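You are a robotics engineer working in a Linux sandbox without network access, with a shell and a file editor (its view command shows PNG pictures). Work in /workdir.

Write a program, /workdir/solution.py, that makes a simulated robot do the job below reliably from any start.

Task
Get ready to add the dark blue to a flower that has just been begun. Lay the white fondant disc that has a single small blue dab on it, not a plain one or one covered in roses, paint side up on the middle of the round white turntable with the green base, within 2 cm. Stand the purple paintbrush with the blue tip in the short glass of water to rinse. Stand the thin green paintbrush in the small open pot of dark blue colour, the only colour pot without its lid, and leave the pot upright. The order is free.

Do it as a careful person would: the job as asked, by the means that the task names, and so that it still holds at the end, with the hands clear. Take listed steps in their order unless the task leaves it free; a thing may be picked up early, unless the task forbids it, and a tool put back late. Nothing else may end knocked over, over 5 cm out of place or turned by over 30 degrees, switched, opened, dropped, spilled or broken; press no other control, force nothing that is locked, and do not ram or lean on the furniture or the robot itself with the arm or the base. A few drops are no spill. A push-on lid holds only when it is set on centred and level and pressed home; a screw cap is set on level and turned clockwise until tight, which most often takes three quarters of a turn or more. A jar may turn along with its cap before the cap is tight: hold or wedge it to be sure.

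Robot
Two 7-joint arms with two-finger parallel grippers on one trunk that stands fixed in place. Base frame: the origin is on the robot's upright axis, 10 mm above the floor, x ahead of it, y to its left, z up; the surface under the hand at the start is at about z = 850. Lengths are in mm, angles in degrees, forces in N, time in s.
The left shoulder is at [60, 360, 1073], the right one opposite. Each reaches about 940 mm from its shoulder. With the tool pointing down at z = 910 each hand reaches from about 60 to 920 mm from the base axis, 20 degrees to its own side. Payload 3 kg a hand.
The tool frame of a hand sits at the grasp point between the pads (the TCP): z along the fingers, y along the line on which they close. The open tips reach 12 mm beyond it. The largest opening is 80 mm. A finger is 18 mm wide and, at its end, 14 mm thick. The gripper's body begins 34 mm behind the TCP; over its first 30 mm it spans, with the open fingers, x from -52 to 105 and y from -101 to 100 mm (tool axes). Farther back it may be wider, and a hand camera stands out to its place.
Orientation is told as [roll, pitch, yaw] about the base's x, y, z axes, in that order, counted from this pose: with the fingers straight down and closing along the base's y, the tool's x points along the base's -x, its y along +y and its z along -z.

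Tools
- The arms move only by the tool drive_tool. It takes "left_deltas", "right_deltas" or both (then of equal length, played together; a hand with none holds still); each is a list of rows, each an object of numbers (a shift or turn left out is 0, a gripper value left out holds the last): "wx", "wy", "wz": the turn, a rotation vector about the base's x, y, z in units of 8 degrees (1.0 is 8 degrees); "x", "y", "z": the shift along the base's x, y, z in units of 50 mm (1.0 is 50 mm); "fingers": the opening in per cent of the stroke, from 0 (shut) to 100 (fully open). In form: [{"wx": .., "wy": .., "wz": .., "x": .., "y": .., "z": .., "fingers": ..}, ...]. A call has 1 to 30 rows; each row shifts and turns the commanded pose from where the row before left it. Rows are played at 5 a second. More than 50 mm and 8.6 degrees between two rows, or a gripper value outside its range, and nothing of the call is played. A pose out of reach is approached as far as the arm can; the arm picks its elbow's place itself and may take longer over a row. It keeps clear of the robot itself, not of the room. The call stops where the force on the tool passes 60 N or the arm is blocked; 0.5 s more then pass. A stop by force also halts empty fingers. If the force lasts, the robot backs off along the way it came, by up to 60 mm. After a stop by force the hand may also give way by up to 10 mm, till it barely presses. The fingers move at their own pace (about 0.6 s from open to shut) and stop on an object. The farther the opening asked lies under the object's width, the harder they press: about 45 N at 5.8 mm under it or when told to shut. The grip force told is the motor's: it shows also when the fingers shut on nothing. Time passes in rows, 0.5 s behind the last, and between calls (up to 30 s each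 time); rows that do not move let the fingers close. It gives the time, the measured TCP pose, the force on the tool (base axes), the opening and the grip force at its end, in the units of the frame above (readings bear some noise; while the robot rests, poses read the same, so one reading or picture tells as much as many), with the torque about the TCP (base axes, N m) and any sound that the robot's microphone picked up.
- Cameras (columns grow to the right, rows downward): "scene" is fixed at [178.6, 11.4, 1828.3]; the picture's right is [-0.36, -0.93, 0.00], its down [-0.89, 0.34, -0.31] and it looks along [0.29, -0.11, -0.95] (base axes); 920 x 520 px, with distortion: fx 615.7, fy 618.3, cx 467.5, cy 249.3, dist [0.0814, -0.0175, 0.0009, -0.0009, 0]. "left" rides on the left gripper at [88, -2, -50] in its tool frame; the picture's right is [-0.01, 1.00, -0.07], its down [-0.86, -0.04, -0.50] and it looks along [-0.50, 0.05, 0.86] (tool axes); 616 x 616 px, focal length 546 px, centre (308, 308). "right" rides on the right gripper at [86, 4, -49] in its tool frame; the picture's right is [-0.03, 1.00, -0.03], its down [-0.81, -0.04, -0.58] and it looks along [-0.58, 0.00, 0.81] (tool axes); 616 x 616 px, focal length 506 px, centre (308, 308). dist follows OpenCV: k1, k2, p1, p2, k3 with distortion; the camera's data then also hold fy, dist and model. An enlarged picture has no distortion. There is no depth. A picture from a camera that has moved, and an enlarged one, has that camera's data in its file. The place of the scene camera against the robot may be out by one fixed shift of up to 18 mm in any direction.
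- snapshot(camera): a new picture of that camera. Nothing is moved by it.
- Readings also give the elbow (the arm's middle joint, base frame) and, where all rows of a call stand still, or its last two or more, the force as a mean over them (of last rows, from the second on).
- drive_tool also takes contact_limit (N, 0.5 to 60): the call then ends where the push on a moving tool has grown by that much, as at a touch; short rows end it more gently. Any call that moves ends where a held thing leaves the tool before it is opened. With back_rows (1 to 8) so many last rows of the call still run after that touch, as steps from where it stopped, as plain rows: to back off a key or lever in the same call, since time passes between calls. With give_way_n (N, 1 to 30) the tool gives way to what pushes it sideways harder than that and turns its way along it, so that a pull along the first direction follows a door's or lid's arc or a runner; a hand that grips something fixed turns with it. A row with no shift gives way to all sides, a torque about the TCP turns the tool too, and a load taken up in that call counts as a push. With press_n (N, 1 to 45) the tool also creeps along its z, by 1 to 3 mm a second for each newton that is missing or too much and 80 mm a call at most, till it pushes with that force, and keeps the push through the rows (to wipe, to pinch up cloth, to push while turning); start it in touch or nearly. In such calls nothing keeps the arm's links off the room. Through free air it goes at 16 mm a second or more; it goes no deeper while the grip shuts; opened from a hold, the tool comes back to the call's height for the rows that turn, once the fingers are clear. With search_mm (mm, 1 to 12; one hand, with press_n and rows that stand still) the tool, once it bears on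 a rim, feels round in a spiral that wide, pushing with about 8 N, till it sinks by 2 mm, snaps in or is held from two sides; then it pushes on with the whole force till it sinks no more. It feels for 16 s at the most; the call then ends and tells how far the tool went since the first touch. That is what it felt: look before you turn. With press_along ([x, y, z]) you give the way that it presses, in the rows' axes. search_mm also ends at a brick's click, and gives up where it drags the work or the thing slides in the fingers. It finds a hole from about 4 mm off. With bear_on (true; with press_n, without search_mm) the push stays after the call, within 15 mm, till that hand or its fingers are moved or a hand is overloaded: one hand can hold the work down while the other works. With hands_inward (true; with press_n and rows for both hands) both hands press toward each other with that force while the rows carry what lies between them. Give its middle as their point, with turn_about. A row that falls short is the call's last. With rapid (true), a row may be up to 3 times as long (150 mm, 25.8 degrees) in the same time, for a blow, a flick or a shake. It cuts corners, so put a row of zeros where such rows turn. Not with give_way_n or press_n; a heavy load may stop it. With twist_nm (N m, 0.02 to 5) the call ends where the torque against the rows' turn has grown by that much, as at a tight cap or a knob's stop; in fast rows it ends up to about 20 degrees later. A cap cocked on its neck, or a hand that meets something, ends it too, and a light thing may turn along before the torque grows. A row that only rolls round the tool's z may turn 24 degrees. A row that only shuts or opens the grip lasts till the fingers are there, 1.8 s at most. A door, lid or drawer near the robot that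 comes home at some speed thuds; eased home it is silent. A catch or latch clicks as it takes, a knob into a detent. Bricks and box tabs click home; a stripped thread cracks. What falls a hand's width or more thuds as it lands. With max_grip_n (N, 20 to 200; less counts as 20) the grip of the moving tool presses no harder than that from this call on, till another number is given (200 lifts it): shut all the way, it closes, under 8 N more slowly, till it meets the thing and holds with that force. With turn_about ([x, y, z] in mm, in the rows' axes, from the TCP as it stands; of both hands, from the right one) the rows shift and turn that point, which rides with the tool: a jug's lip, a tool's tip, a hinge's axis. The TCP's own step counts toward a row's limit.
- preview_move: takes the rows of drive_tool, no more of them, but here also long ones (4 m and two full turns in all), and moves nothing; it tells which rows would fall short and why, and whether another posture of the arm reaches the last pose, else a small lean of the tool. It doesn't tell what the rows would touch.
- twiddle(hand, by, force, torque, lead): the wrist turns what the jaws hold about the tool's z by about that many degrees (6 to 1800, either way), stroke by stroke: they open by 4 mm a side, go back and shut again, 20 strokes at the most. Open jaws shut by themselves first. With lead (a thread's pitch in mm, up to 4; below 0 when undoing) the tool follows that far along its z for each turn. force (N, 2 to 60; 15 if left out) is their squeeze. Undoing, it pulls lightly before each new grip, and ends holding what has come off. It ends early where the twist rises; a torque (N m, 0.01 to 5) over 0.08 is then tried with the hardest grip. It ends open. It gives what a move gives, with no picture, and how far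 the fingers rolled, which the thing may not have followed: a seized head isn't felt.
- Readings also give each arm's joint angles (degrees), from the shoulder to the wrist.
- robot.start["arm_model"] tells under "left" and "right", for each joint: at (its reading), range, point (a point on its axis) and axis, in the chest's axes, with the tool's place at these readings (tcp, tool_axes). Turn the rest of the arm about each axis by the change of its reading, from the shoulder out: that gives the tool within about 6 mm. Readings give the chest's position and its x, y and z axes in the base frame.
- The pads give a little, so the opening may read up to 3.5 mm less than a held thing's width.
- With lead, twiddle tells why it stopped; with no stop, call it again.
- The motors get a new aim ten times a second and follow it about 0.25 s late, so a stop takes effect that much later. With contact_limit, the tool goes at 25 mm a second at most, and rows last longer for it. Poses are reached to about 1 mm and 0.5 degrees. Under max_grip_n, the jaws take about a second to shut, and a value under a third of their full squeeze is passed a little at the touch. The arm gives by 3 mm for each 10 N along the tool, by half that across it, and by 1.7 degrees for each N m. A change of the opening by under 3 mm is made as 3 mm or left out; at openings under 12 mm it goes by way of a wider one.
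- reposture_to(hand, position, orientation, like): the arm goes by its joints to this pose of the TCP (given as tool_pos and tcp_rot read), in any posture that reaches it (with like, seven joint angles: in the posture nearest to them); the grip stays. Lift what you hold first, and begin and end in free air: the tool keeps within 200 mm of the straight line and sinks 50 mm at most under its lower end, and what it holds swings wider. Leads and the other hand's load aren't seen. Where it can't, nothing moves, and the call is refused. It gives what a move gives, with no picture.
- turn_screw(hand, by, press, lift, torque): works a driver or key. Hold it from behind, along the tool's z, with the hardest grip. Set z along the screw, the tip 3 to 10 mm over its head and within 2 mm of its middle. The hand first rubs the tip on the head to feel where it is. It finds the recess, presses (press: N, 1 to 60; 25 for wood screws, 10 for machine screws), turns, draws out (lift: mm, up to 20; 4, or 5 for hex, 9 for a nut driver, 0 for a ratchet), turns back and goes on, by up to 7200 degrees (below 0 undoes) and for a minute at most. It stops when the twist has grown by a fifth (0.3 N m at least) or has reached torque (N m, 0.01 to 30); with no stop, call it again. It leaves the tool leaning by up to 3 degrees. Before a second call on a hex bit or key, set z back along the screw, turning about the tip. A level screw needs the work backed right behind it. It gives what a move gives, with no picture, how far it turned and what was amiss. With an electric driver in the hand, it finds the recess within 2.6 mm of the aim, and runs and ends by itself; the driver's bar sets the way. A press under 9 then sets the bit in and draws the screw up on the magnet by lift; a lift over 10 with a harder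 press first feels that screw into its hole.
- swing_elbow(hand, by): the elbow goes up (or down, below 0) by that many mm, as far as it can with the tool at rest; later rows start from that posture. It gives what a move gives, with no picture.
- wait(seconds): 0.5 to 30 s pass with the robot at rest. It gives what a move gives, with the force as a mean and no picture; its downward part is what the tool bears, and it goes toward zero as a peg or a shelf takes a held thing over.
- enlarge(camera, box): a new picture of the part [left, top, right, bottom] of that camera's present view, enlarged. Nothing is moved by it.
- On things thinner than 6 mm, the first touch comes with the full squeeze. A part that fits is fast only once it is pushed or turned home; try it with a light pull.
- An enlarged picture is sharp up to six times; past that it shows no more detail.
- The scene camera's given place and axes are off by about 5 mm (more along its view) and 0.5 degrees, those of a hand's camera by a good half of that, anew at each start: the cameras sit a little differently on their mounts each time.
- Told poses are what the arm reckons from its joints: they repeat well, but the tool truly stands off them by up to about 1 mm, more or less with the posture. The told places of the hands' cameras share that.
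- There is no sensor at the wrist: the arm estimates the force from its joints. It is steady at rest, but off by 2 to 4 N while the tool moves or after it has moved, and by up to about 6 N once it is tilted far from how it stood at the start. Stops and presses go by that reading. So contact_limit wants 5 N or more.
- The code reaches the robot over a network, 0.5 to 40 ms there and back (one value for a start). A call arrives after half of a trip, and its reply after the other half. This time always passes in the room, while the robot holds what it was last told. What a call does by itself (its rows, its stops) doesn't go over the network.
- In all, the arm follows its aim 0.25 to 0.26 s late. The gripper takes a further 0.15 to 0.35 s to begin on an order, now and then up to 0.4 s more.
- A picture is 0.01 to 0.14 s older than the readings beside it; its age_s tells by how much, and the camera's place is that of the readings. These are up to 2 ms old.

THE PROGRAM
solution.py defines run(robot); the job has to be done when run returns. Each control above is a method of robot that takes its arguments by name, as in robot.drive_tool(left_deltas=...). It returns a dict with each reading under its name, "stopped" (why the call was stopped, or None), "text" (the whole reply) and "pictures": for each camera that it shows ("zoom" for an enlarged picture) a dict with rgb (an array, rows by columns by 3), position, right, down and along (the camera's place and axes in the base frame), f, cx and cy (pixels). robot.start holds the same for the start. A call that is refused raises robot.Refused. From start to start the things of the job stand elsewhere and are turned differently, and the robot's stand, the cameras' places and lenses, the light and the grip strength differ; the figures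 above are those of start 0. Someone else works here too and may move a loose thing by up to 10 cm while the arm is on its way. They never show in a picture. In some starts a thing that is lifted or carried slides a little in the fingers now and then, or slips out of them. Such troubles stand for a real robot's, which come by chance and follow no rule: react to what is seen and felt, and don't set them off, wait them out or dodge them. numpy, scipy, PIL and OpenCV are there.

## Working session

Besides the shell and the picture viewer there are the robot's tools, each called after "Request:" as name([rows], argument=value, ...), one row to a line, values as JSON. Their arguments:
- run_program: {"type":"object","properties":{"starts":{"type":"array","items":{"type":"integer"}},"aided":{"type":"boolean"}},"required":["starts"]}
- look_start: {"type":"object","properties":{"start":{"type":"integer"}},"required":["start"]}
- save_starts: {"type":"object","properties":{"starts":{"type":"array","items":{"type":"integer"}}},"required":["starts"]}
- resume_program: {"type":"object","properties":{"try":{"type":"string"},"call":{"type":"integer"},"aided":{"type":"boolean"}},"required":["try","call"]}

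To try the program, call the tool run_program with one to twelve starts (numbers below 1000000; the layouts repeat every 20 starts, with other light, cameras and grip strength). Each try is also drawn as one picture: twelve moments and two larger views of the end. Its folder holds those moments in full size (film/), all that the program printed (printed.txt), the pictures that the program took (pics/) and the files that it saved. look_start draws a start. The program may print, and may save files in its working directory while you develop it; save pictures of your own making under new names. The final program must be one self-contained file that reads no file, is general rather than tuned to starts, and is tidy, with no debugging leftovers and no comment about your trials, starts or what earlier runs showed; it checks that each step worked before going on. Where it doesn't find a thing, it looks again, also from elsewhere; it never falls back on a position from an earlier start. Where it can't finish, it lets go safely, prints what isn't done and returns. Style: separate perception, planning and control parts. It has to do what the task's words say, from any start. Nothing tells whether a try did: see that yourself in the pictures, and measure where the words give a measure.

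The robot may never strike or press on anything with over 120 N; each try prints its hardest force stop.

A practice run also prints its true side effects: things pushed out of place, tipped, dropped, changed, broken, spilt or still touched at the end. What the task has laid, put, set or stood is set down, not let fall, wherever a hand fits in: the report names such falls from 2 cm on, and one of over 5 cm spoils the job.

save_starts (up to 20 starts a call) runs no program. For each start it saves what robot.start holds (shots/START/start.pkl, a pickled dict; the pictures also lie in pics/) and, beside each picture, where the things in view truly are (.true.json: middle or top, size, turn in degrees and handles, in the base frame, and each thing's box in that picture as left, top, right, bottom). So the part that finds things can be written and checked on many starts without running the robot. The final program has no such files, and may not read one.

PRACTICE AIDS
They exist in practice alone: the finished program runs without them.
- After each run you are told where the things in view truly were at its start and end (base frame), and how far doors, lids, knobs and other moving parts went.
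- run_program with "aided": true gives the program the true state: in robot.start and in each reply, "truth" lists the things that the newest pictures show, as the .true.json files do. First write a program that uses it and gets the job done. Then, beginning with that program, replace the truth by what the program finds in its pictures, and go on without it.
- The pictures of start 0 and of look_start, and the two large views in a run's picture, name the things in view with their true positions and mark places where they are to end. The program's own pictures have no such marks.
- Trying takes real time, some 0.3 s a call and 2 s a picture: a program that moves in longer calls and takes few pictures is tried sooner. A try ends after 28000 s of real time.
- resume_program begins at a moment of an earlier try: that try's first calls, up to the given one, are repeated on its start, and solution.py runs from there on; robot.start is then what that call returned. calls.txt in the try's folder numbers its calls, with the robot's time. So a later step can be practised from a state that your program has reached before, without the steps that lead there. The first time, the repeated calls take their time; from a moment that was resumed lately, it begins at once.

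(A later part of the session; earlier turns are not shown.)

Request:
run_program(starts=[9,10,14,5], aided=true)

```text
start 9: the program ran to its end; ended at 12 s after 6 calls; force stops 0; side effects: water glass is still touched; picture: runs/015_start9/film.png
truly, at the start (base frame, mm): part-painted topper middle [625.0, 20.0, 872.0], turned -83.0 degrees; turntable top top [443.0, -280.0, 919.0], turned -92.0 degrees; purple paintbrush middle [641.0, -86.0, 873.0], turned -59.0 degrees; water glass middle [517.0, -44.0, 909.0], turned -23.0 degrees; green liner brush middle [461.0, 245.0, 873.0], turned -92.0 degrees; gel colour pot middle [300.0, -136.0, 887.0], turned 62.0 degrees; turntable plate middle [443.0, -280.0, 914.0], turned to 0.0 degrees (shut 0.0, open 360.0); orange wash brush middle [606.0, -387.0, 873.0], turned 177.0 degrees; gold dust pan middle [732.0, -245.0, 876.0], turned -47.0 degrees; pink dusting brush middle [610.0, -433.0, 873.0], turned 173.0 degrees; purple lid middle [815.0, -228.0, 903.0], turned -81.0 degrees; red lid middle [834.0, -287.0, 903.0], turned -102.0 degrees; gel colour pot middle [815.0, -228.0, 887.0], turned -81.0 degrees; yellow lid middle [830.0, -171.0, 903.0], turned -85.0 degrees; plain topper middle [679.0, -55.0, 872.0], turned -140.0 degrees; gel colour pot middle [834.0, -287.0, 887.0], turned -102.0 degrees
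truly, at the end (base frame, mm): part-painted topper middle [625.0, 20.0, 872.0], turned -83.0 degrees; purple paintbrush middle [641.0, -86.0, 873.0], turned -59.0 degrees; water glass middle [518.0, -43.0, 910.0], turned -22.0 degrees; green liner brush middle [461.0, 245.0, 873.0], turned -92.0 degrees; gel colour pot middle [300.0, -136.0, 887.0], turned 62.0 degrees; plain topper middle [679.0, -55.0, 872.0], turned -140.0 degrees; paint palette middle [713.0, 122.0, 877.0], turned -58.0 degrees; pink lid middle [819.0, -54.0, 903.0], turned -96.0 degrees; gel colour pot middle [819.0, -54.0, 887.0], turned -96.0 degrees; white lid middle [842.0, 3.0, 903.0], turned -78.0 degrees; gel colour pot middle [842.0, 3.0, 887.0], turned -78.0 degrees; blue lid middle [861.0, 60.0, 875.0], turned -97.0 degrees; green lid middle [836.0, -113.0, 903.0], turned -105.0 degrees; gel colour pot middle [836.0, -113.0, 887.0], turned -105.0 degrees; yellow lid middle [830.0, -171.0, 903.0], turned -85.0 degrees; gel colour pot middle [830.0, -171.0, 887.0], turned -85.0 degrees
truly, parts that move: turntable plate turns from 0 (shut) to 360 (open) degrees: 0 at the start, 0 to 0 on the way, 0 at the end
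back (most recent call last):
  File "solution.py", line 1814, in run
    try: _run(_Recorder(robot))
         ~~~~^^^^^^^^^^^^^^^^^^
  File "solution.py", line 1777, in run
    R.set_opening(H,80);J.travel(g.shifted(40*UP));J.move(g.shifted(12*UP),speed=20)
                                                   ~~~~~~^^^^^^^^^^^^^^^^^^^^^^^^^^^
  File "solution.py", line 1393, in move
    self.rig.move(self.hand, self.arms[self.hand], way, speed, guarded)
    ~~~~~~~~~~~~~^^^^^^^^^^^^^^^^^^^^^^^^^^^^^^^^^^^^^^^^^^^^^^^^^^^^^^
  File "solution.py", line 1294, in move
    raise Trouble(stopped or f"the {hand} hand fell short of its pose")
<run_path>.Trouble: the right hand fell short of its pose

start 10: the program ran to its end; ended at 291 s after 184 calls; force stops 0; side effects: topper was dropped, not set down; the hand isn't clear of topper; picture: runs/015_start10/film.png
truly, at the start (base frame, mm): part-painted topper middle [454.0, -67.0, 855.0], turned 155.0 degrees; turntable top top [467.0, -324.0, 903.0], turned -93.0 degrees; purple paintbrush middle [667.0, -133.0, 857.0], turned -60.0 degrees; water glass middle [685.0, -283.0, 893.0], turned 12.0 degrees; green liner brush middle [493.0, 201.0, 857.0], turned -93.0 degrees; gel colour pot middle [367.0, -164.0, 871.0], turned 90.0 degrees; turntable plate middle [467.0, -324.0, 897.0], turned to -0.0 degrees (shut 0.0, open 360.0); paint palette middle [746.0, 70.0, 860.0], turned -112.0 degrees; plain topper middle [703.0, -92.0, 855.0], turned -141.0 degrees; fondant lump middle [652.0, 308.0, 864.0]; orange wash brush middle [628.0, -434.0, 857.0], turned 176.0 degrees; white lid middle [870.0, -47.0, 887.0], turned -79.0 degrees; pink lid middle [846.0, -104.0, 887.0], turned -96.0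 degrees; cocktail stick middle [769.0, 292.0, 858.0], turned -32.0 degrees; cocktail stick middle [781.0, 284.0, 858.0], turned -31.0 degrees
truly, at the end (base frame, mm): part-painted topper middle [508.0, -126.0, 855.0], turned 178.0 degrees; turntable top top [467.0, -324.0, 903.0], turned -93.0 degrees; purple paintbrush middle [667.0, -133.0, 857.0], turned -60.0 degrees; water glass middle [685.0, -283.0, 893.0], turned 12.0 degrees; green liner brush middle [493.0, 201.0, 857.0], turned -93.0 degrees; plain topper middle [703.0, -92.0, 855.0], turned -141.0 degrees; turntable plate middle [467.0, -324.0, 897.0], turned to -0.0 degrees (shut 0.0, open 360.0); paint palette middle [746.0, 70.0, 860.0], turned -112.0 degrees; gold dust pan middle [771.0, -304.0, 859.0], turned -67.0 degrees; orange wash brush middle [628.0, -434.0, 857.0], turned 176.0 degrees; gel colour pot middle [846.0, -104.0, 871.0], turned -96.0 degrees; pink lid middle [846.0, -104.0, 887.0], turned -96.0 degrees; gel colour pot middle [862.0, -163.0, 871.0], turned -106.0 degrees; green lid middle [862.0, -163.0, 887.0], turned -106.0 degrees; gel colour pot middle [855.0, -220.0, 871.0], turned -86.0 degrees; yellow lid middle [855.0, -220.0, 887.0], turned -86.0 degrees
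truly, parts that move: turntable plate turns from 0 (shut) to 360 (open) degrees: -0 at the start, -0 to -0 on the way, -0 at the end

start 14: the program ran to its end; ended at 347 s after 212 calls; force stops 0; side effects: the hand isn't clear of topper; picture: runs/015_start14/film.png
truly, at the start (base frame, mm): part-painted topper middle [582.0, 38.0, 859.0], turned -112.0 degrees; turntable top top [497.0, -310.0, 907.0], turned -92.0 degrees; purple paintbrush middle [696.0, -116.0, 861.0], turned -59.0 degrees; water glass middle [571.0, -116.0, 897.0], turned 25.0 degrees; green liner brush middle [519.0, 216.0, 861.0], turned -92.0 degrees; gel colour pot middle [410.0, -182.0, 875.0], turned 68.0 degrees; turntable plate middle [497.0, -310.0, 901.0], turned to 0.0 degrees (shut 0.0, open 360.0); fondant lump middle [677.0, 324.0, 868.0]; orange wash brush middle [659.0, -418.0, 861.0], turned 177.0 degrees; paint palette middle [786.0, 94.0, 864.0], turned -93.0 degrees; cocktail stick middle [793.0, 274.0, 862.0], turned -60.0 degrees; cocktail stick middle [786.0, 287.0, 862.0], turned -61.0 degrees; cocktail stick middle [800.0, 261.0, 862.0], turned -62.0 degrees; pink dusting brush middle [663.0, -464.0, 861.0], turned 173.0 degrees; cocktail stick middle [808.0, 247.0, 862.0], turned -60.0 degrees; stick dish middle [797.0, 268.0, 861.0], turned -151.0 degrees
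truly, at the end (base frame, mm): part-painted topper middle [585.0, 42.0, 859.0], turned -106.0 degrees; turntable top top [497.0, -310.0, 907.0], turned -92.0 degrees; purple paintbrush middle [696.0, -116.0, 861.0], turned -59.0 degrees; water glass middle [571.0, -116.0, 897.0], turned 25.0 degrees; green liner brush middle [519.0, 216.0, 861.0], turned -92.0 degrees; gel colour pot middle [410.0, -182.0, 875.0], turned 68.0 degrees; plain topper middle [741.0, -78.0, 859.0], turned -128.0 degrees; paint palette middle [786.0, 94.0, 864.0], turned -93.0 degrees; fondant lump middle [677.0, 324.0, 868.0]; cocktail stick middle [808.0, 247.0, 862.0], turned -60.0 degrees; cocktail stick middle [800.0, 261.0, 862.0], turned -62.0 degrees; stick dish middle [797.0, 268.0, 861.0], turned -151.0 degrees; cocktail stick middle [793.0, 274.0, 862.0], turned -60.0 degrees; gel colour pot middle [874.0, -86.0, 875.0], turned -96.0 degrees; cocktail stick middle [786.0, 287.0, 862.0], turned -61.0 degrees; pink lid middle [874.0, -86.0, 891.0], turned -96.0 degrees
truly, parts that move: turntable plate turns from 0 (shut) to 360 (open) degrees: 0 at the start, 0 to 0 on the way, 0 at the end

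start 5: the program ran to its end; ended at 192 s after 109 calls; force stops 0; side effects: none; picture: runs/015_start5/film.png
truly, at the start (base frame, mm): part-painted topper middle [590.0, 62.0, 864.0], turned 27.0 degrees; turntable top top [530.0, -270.0, 912.0], turned -91.0 degrees; purple paintbrush middle [723.0, -71.0, 866.0], turned -57.0 degrees; water glass middle [555.0, -141.0, 902.0], turned -53.0 degrees; green liner brush middle [535.0, 256.0, 866.0], turned -91.0 degrees; gel colour pot middle [382.0, 248.0, 880.0], turned 131.0 degrees; turntable plate middle [530.0, -270.0, 907.0], turned to -0.0 degrees (shut 0.0, open 360.0); icing turntable middle [530.0, -270.0, 881.0], turned -91.0 degrees; orange wash brush middle [696.0, -373.0, 866.0], turned 178.0 degrees; gold dust pan middle [786.0, -215.0, 869.0], turned -69.0 degrees; pink dusting brush middle [701.0, -419.0, 866.0], turned 174.0 degrees; fondant lump middle [690.0, 369.0, 873.0]
truly, at the end (base frame, mm): part-painted topper middle [660.0, 117.0, 864.0], turned 21.0 degrees; purple paintbrush middle [723.0, -71.0, 866.0], turned -57.0 degrees; green liner brush middle [535.0, 256.0, 866.0], turned -91.0 degrees; gel colour pot middle [382.0, 248.0, 880.0], turned 131.0 degrees; paint palette middle [790.0, 125.0, 869.0], turned -33.0 degrees; plain topper middle [748.0, -28.0, 864.0], turned -127.0 degrees; fondant lump middle [690.0, 369.0, 873.0]; white lid middle [922.0, 23.0, 896.0], turned -77.0 degrees; gel colour pot middle [922.0, 23.0, 880.0], turned -77.0 degrees; pink lid middle [901.0, -35.0, 896.0], turned -94.0 degrees; gel colour pot middle [901.0, -35.0, 880.0], turned -94.0 degrees; blue lid middle [944.0, 101.0, 867.0], turned -133.0 degrees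; cocktail stick middle [840.0, 352.0, 867.0], turned -37.0 degrees; cocktail stick middle [850.0, 344.0, 867.0], turned -39.0 degrees; cocktail stick middle [829.0, 360.0, 867.0], turned -38.0 degrees; stick dish middle [845.0, 348.0, 867.0], turned -128.0 degrees
truly, parts that move: turntable plate turns from 0 (shut) to 360 (open) degrees: -0 at the start, -0 to -0 on the way, -0 at the end
^^^^^^^^^^^^^^^^^^
  File "solution.py", line 1777, in run
    R.set_opening(H,80);J.travel(g.shifted(40*UP));J.move(g.shifted(12*UP),speed=20)
                        ~~~~~~~~^^^^^^^^^^^^^^^^^^
  File "solution.py", line 1398, in travel
    self.move(*way, speed=120 if self.hold else 220)
    ~~~~~~~~~^^^^^^^^^^^^^^^^^^^^^^^^^^^^^^^^^^^^^^^
  File "solution.py", line 1393, in move
    self.rig.move(self.hand, self.arms[self.hand], way, speed, guarded)
    ~~~~~~~~~~~~~^^^^^^^^^^^^^^^^^^^^^^^^^^^^^^^^^^^^^^^^^^^^^^^^^^^^^^
  File "solution.py", line 1294, in move
    raise Trouble(stopped or f"the {hand} hand fell short of its pose")
<run_path>.Trouble: the right hand fell short of its pose
```

```bash
cd /workdir/runs && for d in 015*; do echo $d; cat $d/out.txt | cut -c4-230; done
```

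```text
015_start10
 y0 up0.1 67>67.2/1.0,1.1s>67.2/0.9  66>62.7/28.0!,1.3s>66.6/2.9  | LOST stopped in row 20 (right hand): the held thing lef [-37.0, 33.0, -2.0]
 y90 up1.0 69>69.2/1.3,1.1s>69.2/1.2  68>67.3/6.2!,1.1s>67.3/6.1  | end [-1.0, 0.0, -0.0] 0 6.2
 y30 up1.1 67>67.2/0.7,1.1s>67.2/1.0  66>62.7/27.5!,1.2s>66.6/2.5  | LOST stopped in row 7 (right hand): the held thing left [-5.0, 6.0, -2.0]
 y120 up0.0 69>69.0/0.7,1.1s>69.0/1.0  68>68.4/1.8,1.2s>68.4/1.8  67>64.4/28.8!,1.2s>67.9/3.8  | LOST stopped in row 20 (right hand): the held thing lef [38.0, -21.0, -8.0]
 y60 up0.0 69>69.3/1.3,0.9s>69.3/0.8  68>67.7/6.2!,1.3s>67.7/6.4  | end [-0.0, 0.0, 0.0] 0 6.1
 y150 up1.1 68>67.9/0.6,1.5s>67.9/0.2  67>67.2/1.9,1.1s>67.2/2.0  66>62.9/28.3!,1.1s>66.7/3.7  | end [-1.0, -0.0, -0.0] 0 3.2
 y15 up1.0 67>67.0/1.1,0.9s>67.0/0.9  66>66.4/2.3,1.1s>66.4/1.9  65>65.3/6.5,1.3s>65.3/6.6  | end [0.0, 1.0, 0.0] 0 6.6
 y105 up0.0 69>69.2/0.8,1.1s>69.2/0.7  68>64.5/27.2!,1.5s>68.4/2.9  | LOST stopped in row 2 (right hand): the held thing left [0.0, 0.0, -2.0]
015_start14
 y0 up0.1 68>66.6/6.0,1.1s>66.2/5.6  | end [0.0, 0.0, -0.0] 0 5.7
 y90 up1.1 67>67.3/0.1,0.9s>67.0/0.9  66>64.8/8.0,1.1s>64.4/5.6  | end [-0.0, -0.0, -0.0] 0 5.4
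 y30 up0.9 67>67.3/0.8,1.1s>67.3/1.4  66>61.4/16.8!,1.3s>66.2/1.2  65>64.4/3.5,0.9s>64.4/3.9  | end [0.0, 0.0, -0.0] 0 3.5
 y120 up0.1 68>66.6/6.2,1.1s>66.6/5.4  | end [-1.0, -0.0, -0.0] 0 6.0
 y60 up0.0 | end [-0.0, -1.0, 14.0] 0 0.0
 y150 up1.1 68>68.5/0.4,0.9s>68.1/0.9  67>62.5/18.7!,1.2s>67.3/0.7  65>65.1/2.4,1.1s>65.1/2.4  | end [0.0, -0.0, -0.0] 0 2.5
 y15 up1.0 66>66.2/0.7,1.2s>66.2/0.7  65>64.4/8.6,1.0s>65.5/0.9  | LOST stopped in row 3 (right hand): the held thing left [0.0, 1.0, -0.0]
 y105 up0.0 65>64.4/3.4!,1.3s>64.4/4.2  | end [0.0, 0.0, 0.0] 0 3.9
015_start5
 y0 up0.0 67>67.2/0.4,1.0s>67.2/0.8  66>65.7/0.0,1.7s>65.7/0.1  | end [-0.0, 0.0, 14.0] 0 0.0
 y30 up0.9 | end [1.0, 0.0, 14.0] 0 0.1
 y60 up0.0 68>67.8/0.3,1.2s>67.8/0.5  67>66.9/1.4,1.1s>66.9/1.3  66>66.3/1.9,1.2s>66.3/2.0  65>64.5/5.1!,1.2s>64.5/5.0  | end [-1.0, 1.0, 0.0] 0 5.3
ceback (most recent call last):
ile "solution.py", line 1814, in run
 try: _run(_Recorder(robot))
      ~~~~^^^^^^^^^^^^^^^^^^
ile "solution.py", line 1777, in run
 R.set_opening(H,80);J.travel(g.shifted(40*UP));J.move(g.shifted(12*UP),speed=20)
                     ~~~~~~~~^^^^^^^^^^^^^^^^^^
ile "solution.py", line 1398, in travel
 self.move(*way, speed=120 if self.hold else 220)
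 ~~~~~~~~~^^^^^^^^^^^^^^^^^^^^^^^^^^^^^^^^^^^^^^^
ile "solution.py", line 1393, in move
 self.rig.move(self.hand, self.arms[self.hand], way, speed, guarded)
 ~~~~~~~~~~~~~^^^^^^^^^^^^^^^^^^^^^^^^^^^^^^^^^^^^^^^^^^^^^^^^^^^^^^
ile "solution.py", line 1294, in move
 raise Trouble(stopped or f"the {hand} hand fell short of its pose")
n_path>.Trouble: the right hand fell short of its pose
015_start9
ceback (most recent call last):
ile "solution.py", line 1814, in run
 try: _run(_Recorder(robot))
      ~~~~^^^^^^^^^^^^^^^^^^
ile "solution.py", line 1777, in run
 R.set_opening(H,80);J.travel(g.shifted(40*UP));J.move(g.shifted(12*UP),speed=20)
                                                ~~~~~~^^^^^^^^^^^^^^^^^^^^^^^^^^^
ile "solution.py", line 1393, in move
 self.rig.move(self.hand, self.arms[self.hand], way, speed, guarded)
 ~~~~~~~~~~~~~^^^^^^^^^^^^^^^^^^^^^^^^^^^^^^^^^^^^^^^^^^^^^^^^^^^^^^
ile "solution.py", line 1294, in move
 raise Trouble(stopped or f"the {hand} hand fell short of its pose")
n_path>.Trouble: the right hand fell short of its pose
```

```bash
cd /workdir && ls src dev && wc -l src/*
```

```text
dev:
_all.py
base.py
bexp.sh
build.sh
cal.py
ed.py
exp_grip.py
exp_pot.py
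exp_slip.py
grips.py
inhand.py
lib.py
mont.py
recorder.py
sm.py
spy.py
t1.py
t2.py
t3.py
t4.py
t5.py
t6.py
t7.py
t8.py
t9.py
touch.py
tr.py
tracer.py
trc.sh

src:
00_head.py
10_geometry.py
15_things.py
20_view.py
30_find.py
35_checks.py
40_arm.py
50_plan.py
60_control.py
70_job.py
   18 src/00_head.py
  131 src/10_geometry.py
  105 src/15_things.py
  194 src/20_view.py
  271 src/30_find.py
   78 src/35_checks.py
   79 src/40_arm.py
  346 src/50_plan.py
  121 src/60_control.py
  418 src/70_job.py
 1761 total
```

```bash
cd /workdir && cat src/60_control*.py src/70_job*.py
```

```text
# =============================================================================
# Control
# =============================================================================

class Trouble(Exception):
    """A step did not work out."""


class Impossible(Trouble):
    """Trying the same again would not help."""


class Rig:
    """The robot's moves, grips and pictures, in terms of poses."""

    ROWS_PER_SECOND = 5
    TOUCH_FORCE = 6.0
    GUARD_FORCE = 9.0
    SOFT_GRIP = 5.0          # holds fondant without denting it
    FONDANT_STIFFNESS = 2.0  # newtons for each millimetre of squeeze

    def __init__(self, robot):
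        self.robot = robot
        self.reading = robot.start
        self.calibration = Calibration()

    def pose(self, hand):
        attitude = Rotation.from_euler("xyz", self.reading[hand + "_tcp_rot"], degrees=True).as_matrix()
        return Pose(np.array(self.reading[hand + "_tool_pos"], float), attitude @ TOOL_DOWN)

    def opening(self, hand):
        return self.reading[hand + "_gripper_width"]

    def grip_force(self, hand):
        return self.reading[hand + "_finger_force"]

    def view(self, camera, picture=None):
        picture = picture or self.robot.snapshot(camera=camera)["pictures"][camera]
        hand = (self.pose(camera), self.opening(camera)) if camera in HANDS else ()
        return self.calibration.apply(View(camera, picture, *hand))

    def drive(self, hand, rows, **options):
        """Play the rows; tell why they stopped early, if they did."""
        for first in range(0, len(rows), 30):
            try:
                self.reading = self.robot.drive_tool(**{hand + "_deltas": rows[first:first + 30]}, **options)
            except self.robot.Refused as refusal:
                raise Trouble(f"a move was refused: {refusal}") from refusal
            if self.reading["stopped"]:
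                return self.reading["stopped"]
        return None

    @staticmethod
    def rows_through(poses):
        steps = [np.r_[(b.origin - a.origin) / 50, turn_between(a.axes, b.axes) / 8] for a, b in zip(poses, poses[1:])]
        return [dict(zip(("x", "y", "z", "wx", "wy", "wz"), step.tolist())) for step in steps]

    def move(self, hand, arm, way, speed, guarded=False):
        """Go through the poses, easing in and out of each leg, and check the arrival."""
        poses = [self.pose(hand)]
        for end in way:
            length, turning = np.linalg.norm(end.origin - poses[-1].origin), arm.turning(poses[-1], end)
            if length > 0.2 or turning > 0.3:
                count = int(max(length * self.ROWS_PER_SECOND / speed, turning / min(8.0, 2 + speed / 30))) + 1
                paces = np.r_[0.5, np.ones(count - 1), 0.5]
                poses += arm.between(poses[-1], end, np.cumsum(paces) / count)
        options = {"contact_limit": self.GUARD_FORCE} if guarded else {}
        stopped = self.drive(hand, self.rows_through(poses) + [{}], **options)
        now = self.pose(hand)
        if np.linalg.norm(now.origin - way[-1].origin) > 3.5 or np.linalg.norm(turn_between(now.axes, way[-1].axes)) > 2.5:
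            raise Trouble(stopped or f"the {hand} hand fell short of its pose")

    def touch_down(self, hand, z):
        """Creep down until the fingers touch, at about that height of the tool.  An early touch has to repeat."""
        pace = 0.6
        over = self.pose(hand).origin[2] - z
        for attempt in range(3):
            count = max(1, int((over + 7) / pace))
            touched = self.drive(hand, [{"z": -pace / 50}] * count, contact_limit=self.TOUCH_FORCE)
            before, over = over, self.pose(hand).origin[2] - z
            if over < -5.5 and not touched:
                raise Trouble("the fingers met nothing where a surface was expected")
            if over < 2 or (over < 5 and attempt and before - over < 0.4):
                return
        raise Trouble("the fingers met something on the way down")

    def nudge_up(self, hand, by):
        self.drive(hand, [{"z": by / 50}])

    def set_opening(self, hand, opening):
        self.drive(hand, [{"fingers": float(np.clip(100 * opening / FULL_OPENING, 0, 100))}])

    def grip(self, hand, opening=0.0):
        """Close to that opening and wait for the jaws to come to rest."""
        self.set_opening(hand, opening)
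        for _ in range(4):
            before = self.opening(hand)
            self.drive(hand, [{}])
            if abs(self.opening(hand) - before) < 0.35:
                return

    def release(self, hand, opening):
        for _ in range(3):
            self.set_opening(hand, opening)
            if self.opening(hand) > opening - 3:
                return
        raise Trouble(f"the {hand} fingers do not open")

    def grip_softly(self, hand, width):
        """Close by feel on something soft.  The jaws make small steps badly, so each try starts well open."""
        opening = width - 1.5
        for _ in range(6):
            self.grip(hand, opening)
            missing = self.SOFT_GRIP - self.grip_force(hand)
            if missing < 1.6:
                return True
            opening -= min(2.0, missing / self.FONDANT_STIFFNESS)
            self.set_opening(hand, opening + 10)
        return False


# =============================================================================
# The job
# =============================================================================

@dataclass
class Hold:
    """What the working hand holds, in its tool frame, and the pose in which it was taken."""
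    grasp: Pose
    thing: object
    deliverable: bool
    ferrule: float = None   # of a brush: how long its ferrule looked at first


class Job:
    """One hand works at a time while the other rests."""

    TRIES = 7

    def __init__(self, robot):
        self.rig = Rig(robot)
        self.layout = Layout()
        self.hand = None
        self.hold = None
        self.last_view = None
        self.done = set()
        start = robot.start
        chest = Pose(np.array(start["chest position"], float), np.array(start["chest axes"], float).T)
        self.arms = {hand: Arm(start["arm_model"][hand], chest) for hand in HANDS}
        self.first_views = {hand: self.rig.view(hand, start["pictures"][hand]) for hand in HANDS}
        self.planner = self.make_planner()

    def make_planner(self):
        views = {hand: self.rig.calibration.apply(view) for hand, view in self.first_views.items()}
        mounts = {hand: view.tool.inverse() @ view.pose for hand, view in views.items()}
        upper_sight = {hand: np.degrees(np.arctan2(view.middle[1], view.focal[1])) for hand, view in views.items()}
        return Planner(self.arms, mounts, upper_sight, self.layout)

    # ---- moving

    @property
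    def pose(self):
        return self.rig.pose(self.hand)

    @property
    def held(self):
        return self.hold.thing if self.hold else None

    def move(self, *way, speed=60, guarded=False):
        self.rig.move(self.hand, self.arms[self.hand], way, speed, guarded)
        self.check_hold()

    def travel(self, end):
        way = self.planner.way(self.hand, self.pose, end, self.rig.opening(self.hand), self.held)
        self.move(*way, speed=120 if self.hold else 220)

    def use(self, hand):
        if self.hand not in (None, hand):
            self.travel(self.planner.rest(self.hand))
        self.hand = hand

    def check_hold(self):
        """If the load has left the fingers, reckon it to lie below them."""
        if self.hold and (self.rig.grip_force(self.hand) < 0.8 or self.rig.opening(self.hand) < 2.5):
            lying = self.held.carried(self.hold.grasp)
            shift = at_height(self.pose.to_base(self.held.centre) - lying.centre, self.layout.table_z - lying.foot_z)
            self.layout.things[lying.kind] = lying.shifted(shift)
            self.hold = None
            raise Trouble(f"the {lying.kind.name} has left the fingers")

    def withdraw(self):
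        """After trouble: note whether the load is still there, and rise clear of the table's things."""
        with suppress(Trouble):
            self.check_hold()
        if self.hand and self.pose.origin[2] < self.layout.table_z + 110:
            with suppress(Trouble):
                self.move(Pose(at_height(self.pose.origin, self.layout.table_z + 115), self.pose.axes))

    # ---- looking

    def own_view(self, past_load=True):
        view = self.rig.view(self.hand)
        if self.hold and past_load:
            outline = self.held.carried(self.hold.grasp).balls()[:, :3]
            margins = box_corners([(-5, 5)] * 3 if isinstance(self.held, Brush) else [(-2, 2)] * 3)
            view.hide(self.pose.to_base(self.hold.grasp.to_local(outline)[:, None] + margins).reshape(-1, 3))
        return view

    def survey_views(self, variant):
        views = []
        for hand in [self.hand] if self.hold else HANDS:
            self.use(hand)
            for pose in self.planner.survey(hand, variant):
                with suppress(Trouble):
                    self.travel(pose)
                views.append(self.own_view())
        if not self.hold:
            self.use(None)
        return views + [self.rig.view("scene")]

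    def survey(self):
        """Calibrate the cameras on the table and find everything on it."""
        for hand in sorted(HANDS, key=lambda hand: abs(self.rig.pose(hand).origin[1]), reverse=True):
            self.use(hand)
        self.use(None)
        views = self.survey_views(0)
        if not self.rig.calibration.fit(views):
            views += self.survey_views(1)
            if not self.rig.calibration.fit(views):
                raise Trouble("the views of the table do not agree")
        self.planner = self.make_planner()
        layout = self.layout
        layout.table_z = self.rig.calibration.table_z
        for kind in itertools.chain(*DESTINATION.items()):
            for thing in find_in_all(views, kind, layout.table_z)[:1]:
                layout.things[kind] = thing
        others = [thing for kind in (PLAIN_DISC, *OTHER_BRUSHES) for thing in find_in_all(views, kind, layout.table_z)]
        layout.others = [other for other in others
                         if all(level_gap(other.centre, thing.centre) > 15 for thing in layout.things.values())]
        layout.set_relief(*relief(views, layout.table_z))

    def look_at(self, target, unlike=()):
        """A close view of a point, by the hand that is best placed for it."""
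        choices = []
        for hand in [self.hand] if self.hold else HANDS:
            choice = self.planner.look(hand, self.rig.pose(hand), target, self.rig.opening(hand), self.held, unlike)
            choices.append(choice and replace(choice, cost=choice.cost + (hand != self.hand)))
        choice = cheapest(choices)
        if choice:
            self.use(choice.hand)
            self.travel(choice.pose)
        self.last_view = self.own_view() if choice else self.rig.view("scene")
        self.note_moves(self.last_view)
        return self.last_view

    def note_moves(self, view):
        """Follow the tall things, should someone have moved them."""
        for kind in (GLASS, POT, TURNTABLE):
            known = self.layout.things.get(kind)
            found = [thing for thing in find(view, kind, self.layout.table_z) if thing.score > 0.8]
            still_there = known and any(thing.same_as(known, 8) for thing in found)
            if found and not still_there and (not known or found[0].same_as(known, 130)):
                self.layout.things[kind] = found[0]

    def sightings(self, views, kind):
        """Things of that kind in the views; what can be carried may also lie on the turntable."""
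        found = find_in_all(views, kind, self.layout.table_z)
        turntable = self.layout.things.get(TURNTABLE)
        if turntable and kind in DESTINATION:
            found = [thing for thing in find_in_all(views, kind, turntable.centre[2])
                     if level_gap(thing.centre, turntable.centre) < TURNTABLE.radius] + found
        return found

    def leads(self, kind):
        """Places worth a close look: where the thing was last seen, then what wider views turn up."""
        if kind in self.layout.things:
            yield self.layout.things[kind]
        yield from self.sightings([self.rig.view("scene")], kind)[:2]
        for variant in (0, 1, 2):
            yield from self.sightings(self.survey_views(variant), kind)[:2]

    def locate(self, kind):
        """Find the thing anew, from close by and in the middle of the picture."""
        for lead in self.leads(kind):
            target, eyes = lead.centre, []
            for _ in range(3):
                view = self.look_at(target, eyes)
                found = self.sightings([view], kind)
                if not found:
                    eyes.append(view.pose.origin)
                    if len(eyes) == 2:
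                        break
                    continue
                self.layout.things[kind] = thing = min(found, key=lambda thing: level_gap(thing.centre, target))
                if level_gap(thing.centre, target) < 30:
                    return thing
                target = thing.centre
        self.layout.things.pop(kind, None)
        raise Impossible(f"the {kind.name} is nowhere to be seen")

    # ---- taking

    def choose_grasp(self, thing):
        choice = self.planner.grasp_for(thing)
        if not choice:
            raise Impossible(f"there is no clear way to take the {thing.kind.name}")
        return choice

    def offset_in_sight(self, thing):
        """How far the thing under the hand lies from where it is thought to."""
        view = self.own_view()
        if thing.kind is DISC:
            ring = fit_ring(view, DISC, thing.centre, reach=5, least_seen=0.3)
            offset = ring.centre - thing.centre if ring and ring.score > 0.6 else None
        else:
            offset = BrushStrip(view, thing).offset()
        if offset is None or np.linalg.norm(offset) > 7:
            raise Trouble(f"the {thing.kind.name} is not under the hand")
        return offset

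    def take(self, kind):
        """Come down on the thing, making sure at each height that it still lies there; grip and lift it."""
        if DESTINATION[kind] not in self.layout.things:
            self.locate(DESTINATION[kind])
        likely = kind in self.layout.things and self.planner.grasp_for(self.layout.things[kind])
        if likely:
            self.use(likely.hand)
        thing = self.locate(kind)
        choice = self.choose_grasp(thing)
        self.use(choice.hand)
        grasp = choice.pose
        self.rig.set_opening(self.hand, self.planner.opening_for(kind))
        self.travel(grasp.shifted(Planner.HOVER * UP))
        for height, speed in ((14, 25), (4, 10)):
            offset = self.offset_in_sight(thing)
            thing, grasp = thing.shifted(offset), grasp.shifted(offset)
            self.move(grasp.shifted(height * UP), speed=speed, guarded=True)
        self.rig.touch_down(self.hand, grasp.origin[2])
        self.rig.nudge_up(self.hand, 0.4)
        held = thing.shifted(self.offset_in_sight(thing)).carried(self.pose.inverse())
        try:
            held, ferrule = self.grip_disc(held) if kind is DISC else self.grip_brush(held, bool(choice.outcome))
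        except Trouble:
            self.rig.release(self.hand, self.planner.opening_for(kind))
            raise
        self.hold = Hold(self.pose, held, bool(choice.outcome), ferrule)
        del self.layout.things[kind]
        self.move(self.pose.shifted(20 * UP), speed=30)

    def grip_disc(self, disc):
        if not self.rig.grip_softly(self.hand, 2 * DISC.radius):
            raise Trouble("the fingers did not close on the disc")
        return replace(disc, centre=disc.centre * [1, 0, 1]), None

    def grip_brush(self, brush, collar_in_view):
        self.rig.grip(self.hand)
        if not 2.5 < self.rig.opening(self.hand) < 11:
            raise Trouble(f"the fingers did not close on the {brush.kind.name}")
        brush = replace(brush, collar=brush.collar * [1, 0, 1], way=unit(brush.way * [1, 0, 1]))
        if not collar_in_view:
            return brush, None
        trace = self.trace_in_hand(brush, 20)
        return brush.shifted(trace.slide * brush.way), trace.ferrule

    def trace_in_hand(self, held, reach):
        trace = BrushStrip(self.own_view(past_load=False), held.carried(self.pose)).trace(reach)
        if not trace:
            raise Trouble(f"the {held.kind.name} can't be made out in the fingers")
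        return trace

    def review_brush(self):
        """Follow a slide of the brush through the fingers.  A turn in them shows in the ferrule's length."""
        trace = self.trace_in_hand(self.held, 20)
        if trace.ferrule and self.hold.ferrule and abs(trace.ferrule - self.hold.ferrule) > 1.8:
            raise Trouble(f"the {self.held.kind.name} has turned in the fingers")
        self.hold.thing = self.held.shifted(trace.slide * self.held.way)

    def review_dipped_brush(self):
        """Inside a vessel the brush shows less well: follow only a small and distinct slide of its collar."""
        with suppress(Trouble):
            self.hold.thing = self.held.shifted(self.trace_in_hand(self.held, 5).slide * self.held.way)

    # ---- putting

    def lay(self, pose, place=None):
        """Set the held thing down flat, on the table or on a place whose rim is watched; let go and rise."""
        self.travel(pose.shifted(Planner.HOVER * UP))
        for height, speed in ((14, 25), (4, 10)):
            if place:
                self.check_rim(place, 0.12)
            self.move(pose.shifted(height * UP), speed=speed, guarded=True)
        self.rig.touch_down(self.hand, pose.origin[2])
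        self.rig.nudge_up(self.hand, 0.6)
        self.let_go(self.held.carried(self.pose))
        self.move(self.pose.shifted(Planner.HOVER * UP), speed=40)

    def let_go(self, outcome):
        self.rig.release(self.hand, self.planner.opening_for(outcome.kind))
        self.hold = None
        self.layout.things[outcome.kind] = outcome

    def set_aside(self):
        choice = self.planner.set_aside(self.hand, self.hold.grasp, self.held)
        pose = choice.pose if choice else self.hold.grasp
        try:
            self.lay(pose)
        except Trouble:
            self.layout.bare = self.layout.bare[level_gap(self.layout.bare, pose.origin) > 90]
            raise

    def choose_delivery(self):
        choice = self.planner.delivery(self.hand, self.hold.grasp, self.held)
        if not choice:
            self.hold.deliverable = False
            raise Trouble(f"the {self.held.kind.name} has to be taken in another way")
        return choice

    def check_rim(self, place, least_seen):
        """Make sure that the place's rim shows where it should, if that share of it is in view from above."""
        view = self.own_view()
        from_above = view.pose.origin[2] > place.centre[2] + 30
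        ring = from_above and fit_ring(view, place.kind, place.centre, reach=6, least_seen=least_seen)
        if ring and not (ring.score > 0.55 and ring.same_as(place, 6 + place.kind.radius / 30)):
            raise Trouble(f"the {place.kind.name} is not where it was")

    def deliver_disc(self, look_first):
        turntable = self.locate(TURNTABLE) if look_first else self.layout.things[TURNTABLE]
        self.lay(self.choose_delivery().pose, turntable)

    def deliver_brush(self):
        vessel = self.locate(DESTINATION[self.held.kind])
        self.review_brush()
        outcome = self.choose_delivery().outcome
        towards = bearing(-outcome.way)
        self.travel(self.planner.inserted(self.held, vessel, towards)[0].shifted(20 * UP))
        way_in = [self.pose]
        try:
            for stage in range(len(Planner.STAGES[vessel.kind])):
                review = self.review_dipped_brush if stage > 1 else self.review_brush
                review()
                self.move(self.planner.inserted(self.held, vessel, towards)[stage], speed=20, guarded=True)
                way_in.append(self.pose)
                self.check_rim(vessel, 0.3)
        except Trouble:
            with suppress(Trouble):
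                self.check_hold()
            with suppress(Trouble):
                self.move(*(way_in[::-1] if self.hold else [self.pose.backed(Planner.HOVER)]), speed=30)
            raise
        self.let_go(outcome)
        self.move(self.pose.backed(Planner.HOVER), speed=50)

    # ---- checking

    def disc_on(self, turntable, views):
        discs = [disc for disc in find(views[-1], DISC, turntable.centre[2]) if disc.same_as(turntable, 12)]
        return discs[0] if discs else None

    def is_done(self, kind):
        """Whether the thing shows in its place, looked at from up to three sides."""
        place = self.locate(DESTINATION[kind])
        views = [self.last_view]
        while True:
            thing = self.disc_on(place, views) if kind is DISC else find_standing_brush(views[-2:], kind, place)
            if thing:
                self.layout.things[kind] = thing
            if thing or len(views) == 3:
                return bool(thing)
            views.append(self.look_at(place.centre, [view.pose.origin for view in views]))

    def may_be_done(self, kind):
        thing, place = self.layout.things.get(kind), self.layout.things.get(DESTINATION[kind])
        return bool(thing and place and level_gap(thing.centre, place.centre) < 70)

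    # ---- the whole

    def carry(self, kind):
        """One try.  A thing that could not be delivered twice running is laid down to be taken anew."""
        fresh = not self.hold
        if fresh:
            self.take(kind)
        deliverable, self.hold.deliverable = self.hold.deliverable, self.hold.deliverable and fresh
        if not deliverable:
            self.set_aside()
        elif kind is DISC:
            self.deliver_disc(look_first=not fresh)
        else:
            self.deliver_brush()

    def bring(self, kind):
        """Take the thing to its destination, unless it shows there already; try until it does."""
        self.done.discard(kind)
        for tries_left in range(self.TRIES, -1, -1):
            try:
                if self.may_be_done(kind) and self.is_done(kind):
                    self.done.add(kind)
                    break
                if tries_left:
                    self.carry(kind)
            except Trouble as trouble:
                print(f"{kind.name}: {trouble}")
                self.withdraw()
                if isinstance(trouble, Impossible):
                    break
        self.free_the_hand()

    def free_the_hand(self):
        for _ in range(self.TRIES):
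            if self.hold:
                try:
                    self.set_aside()
                except Trouble:
                    self.withdraw()

    def work(self):
        """Do each part, then go over them all once more, since a later part may have undone an earlier one."""
        self.survey()
        self.bring(DISC)
        brushes = self.planner.brush_order([PURPLE_BRUSH, GREEN_BRUSH])
        for kind in brushes + [DISC] + brushes:
            self.bring(kind)

    def stand_clear(self):
        self.free_the_hand()
        with suppress(Trouble):
            self.use(None)


def run(robot):
    job = Job(robot)
    try:
        job.work()
    except Trouble as trouble:
        print(f"Stopped: {trouble}")
    finally:
        job.stand_clear()
    for kind, place in DESTINATION.items():
        print(f"{'Done' if kind in job.done else 'Not done'}: {kind.name} to {place.name}")
```

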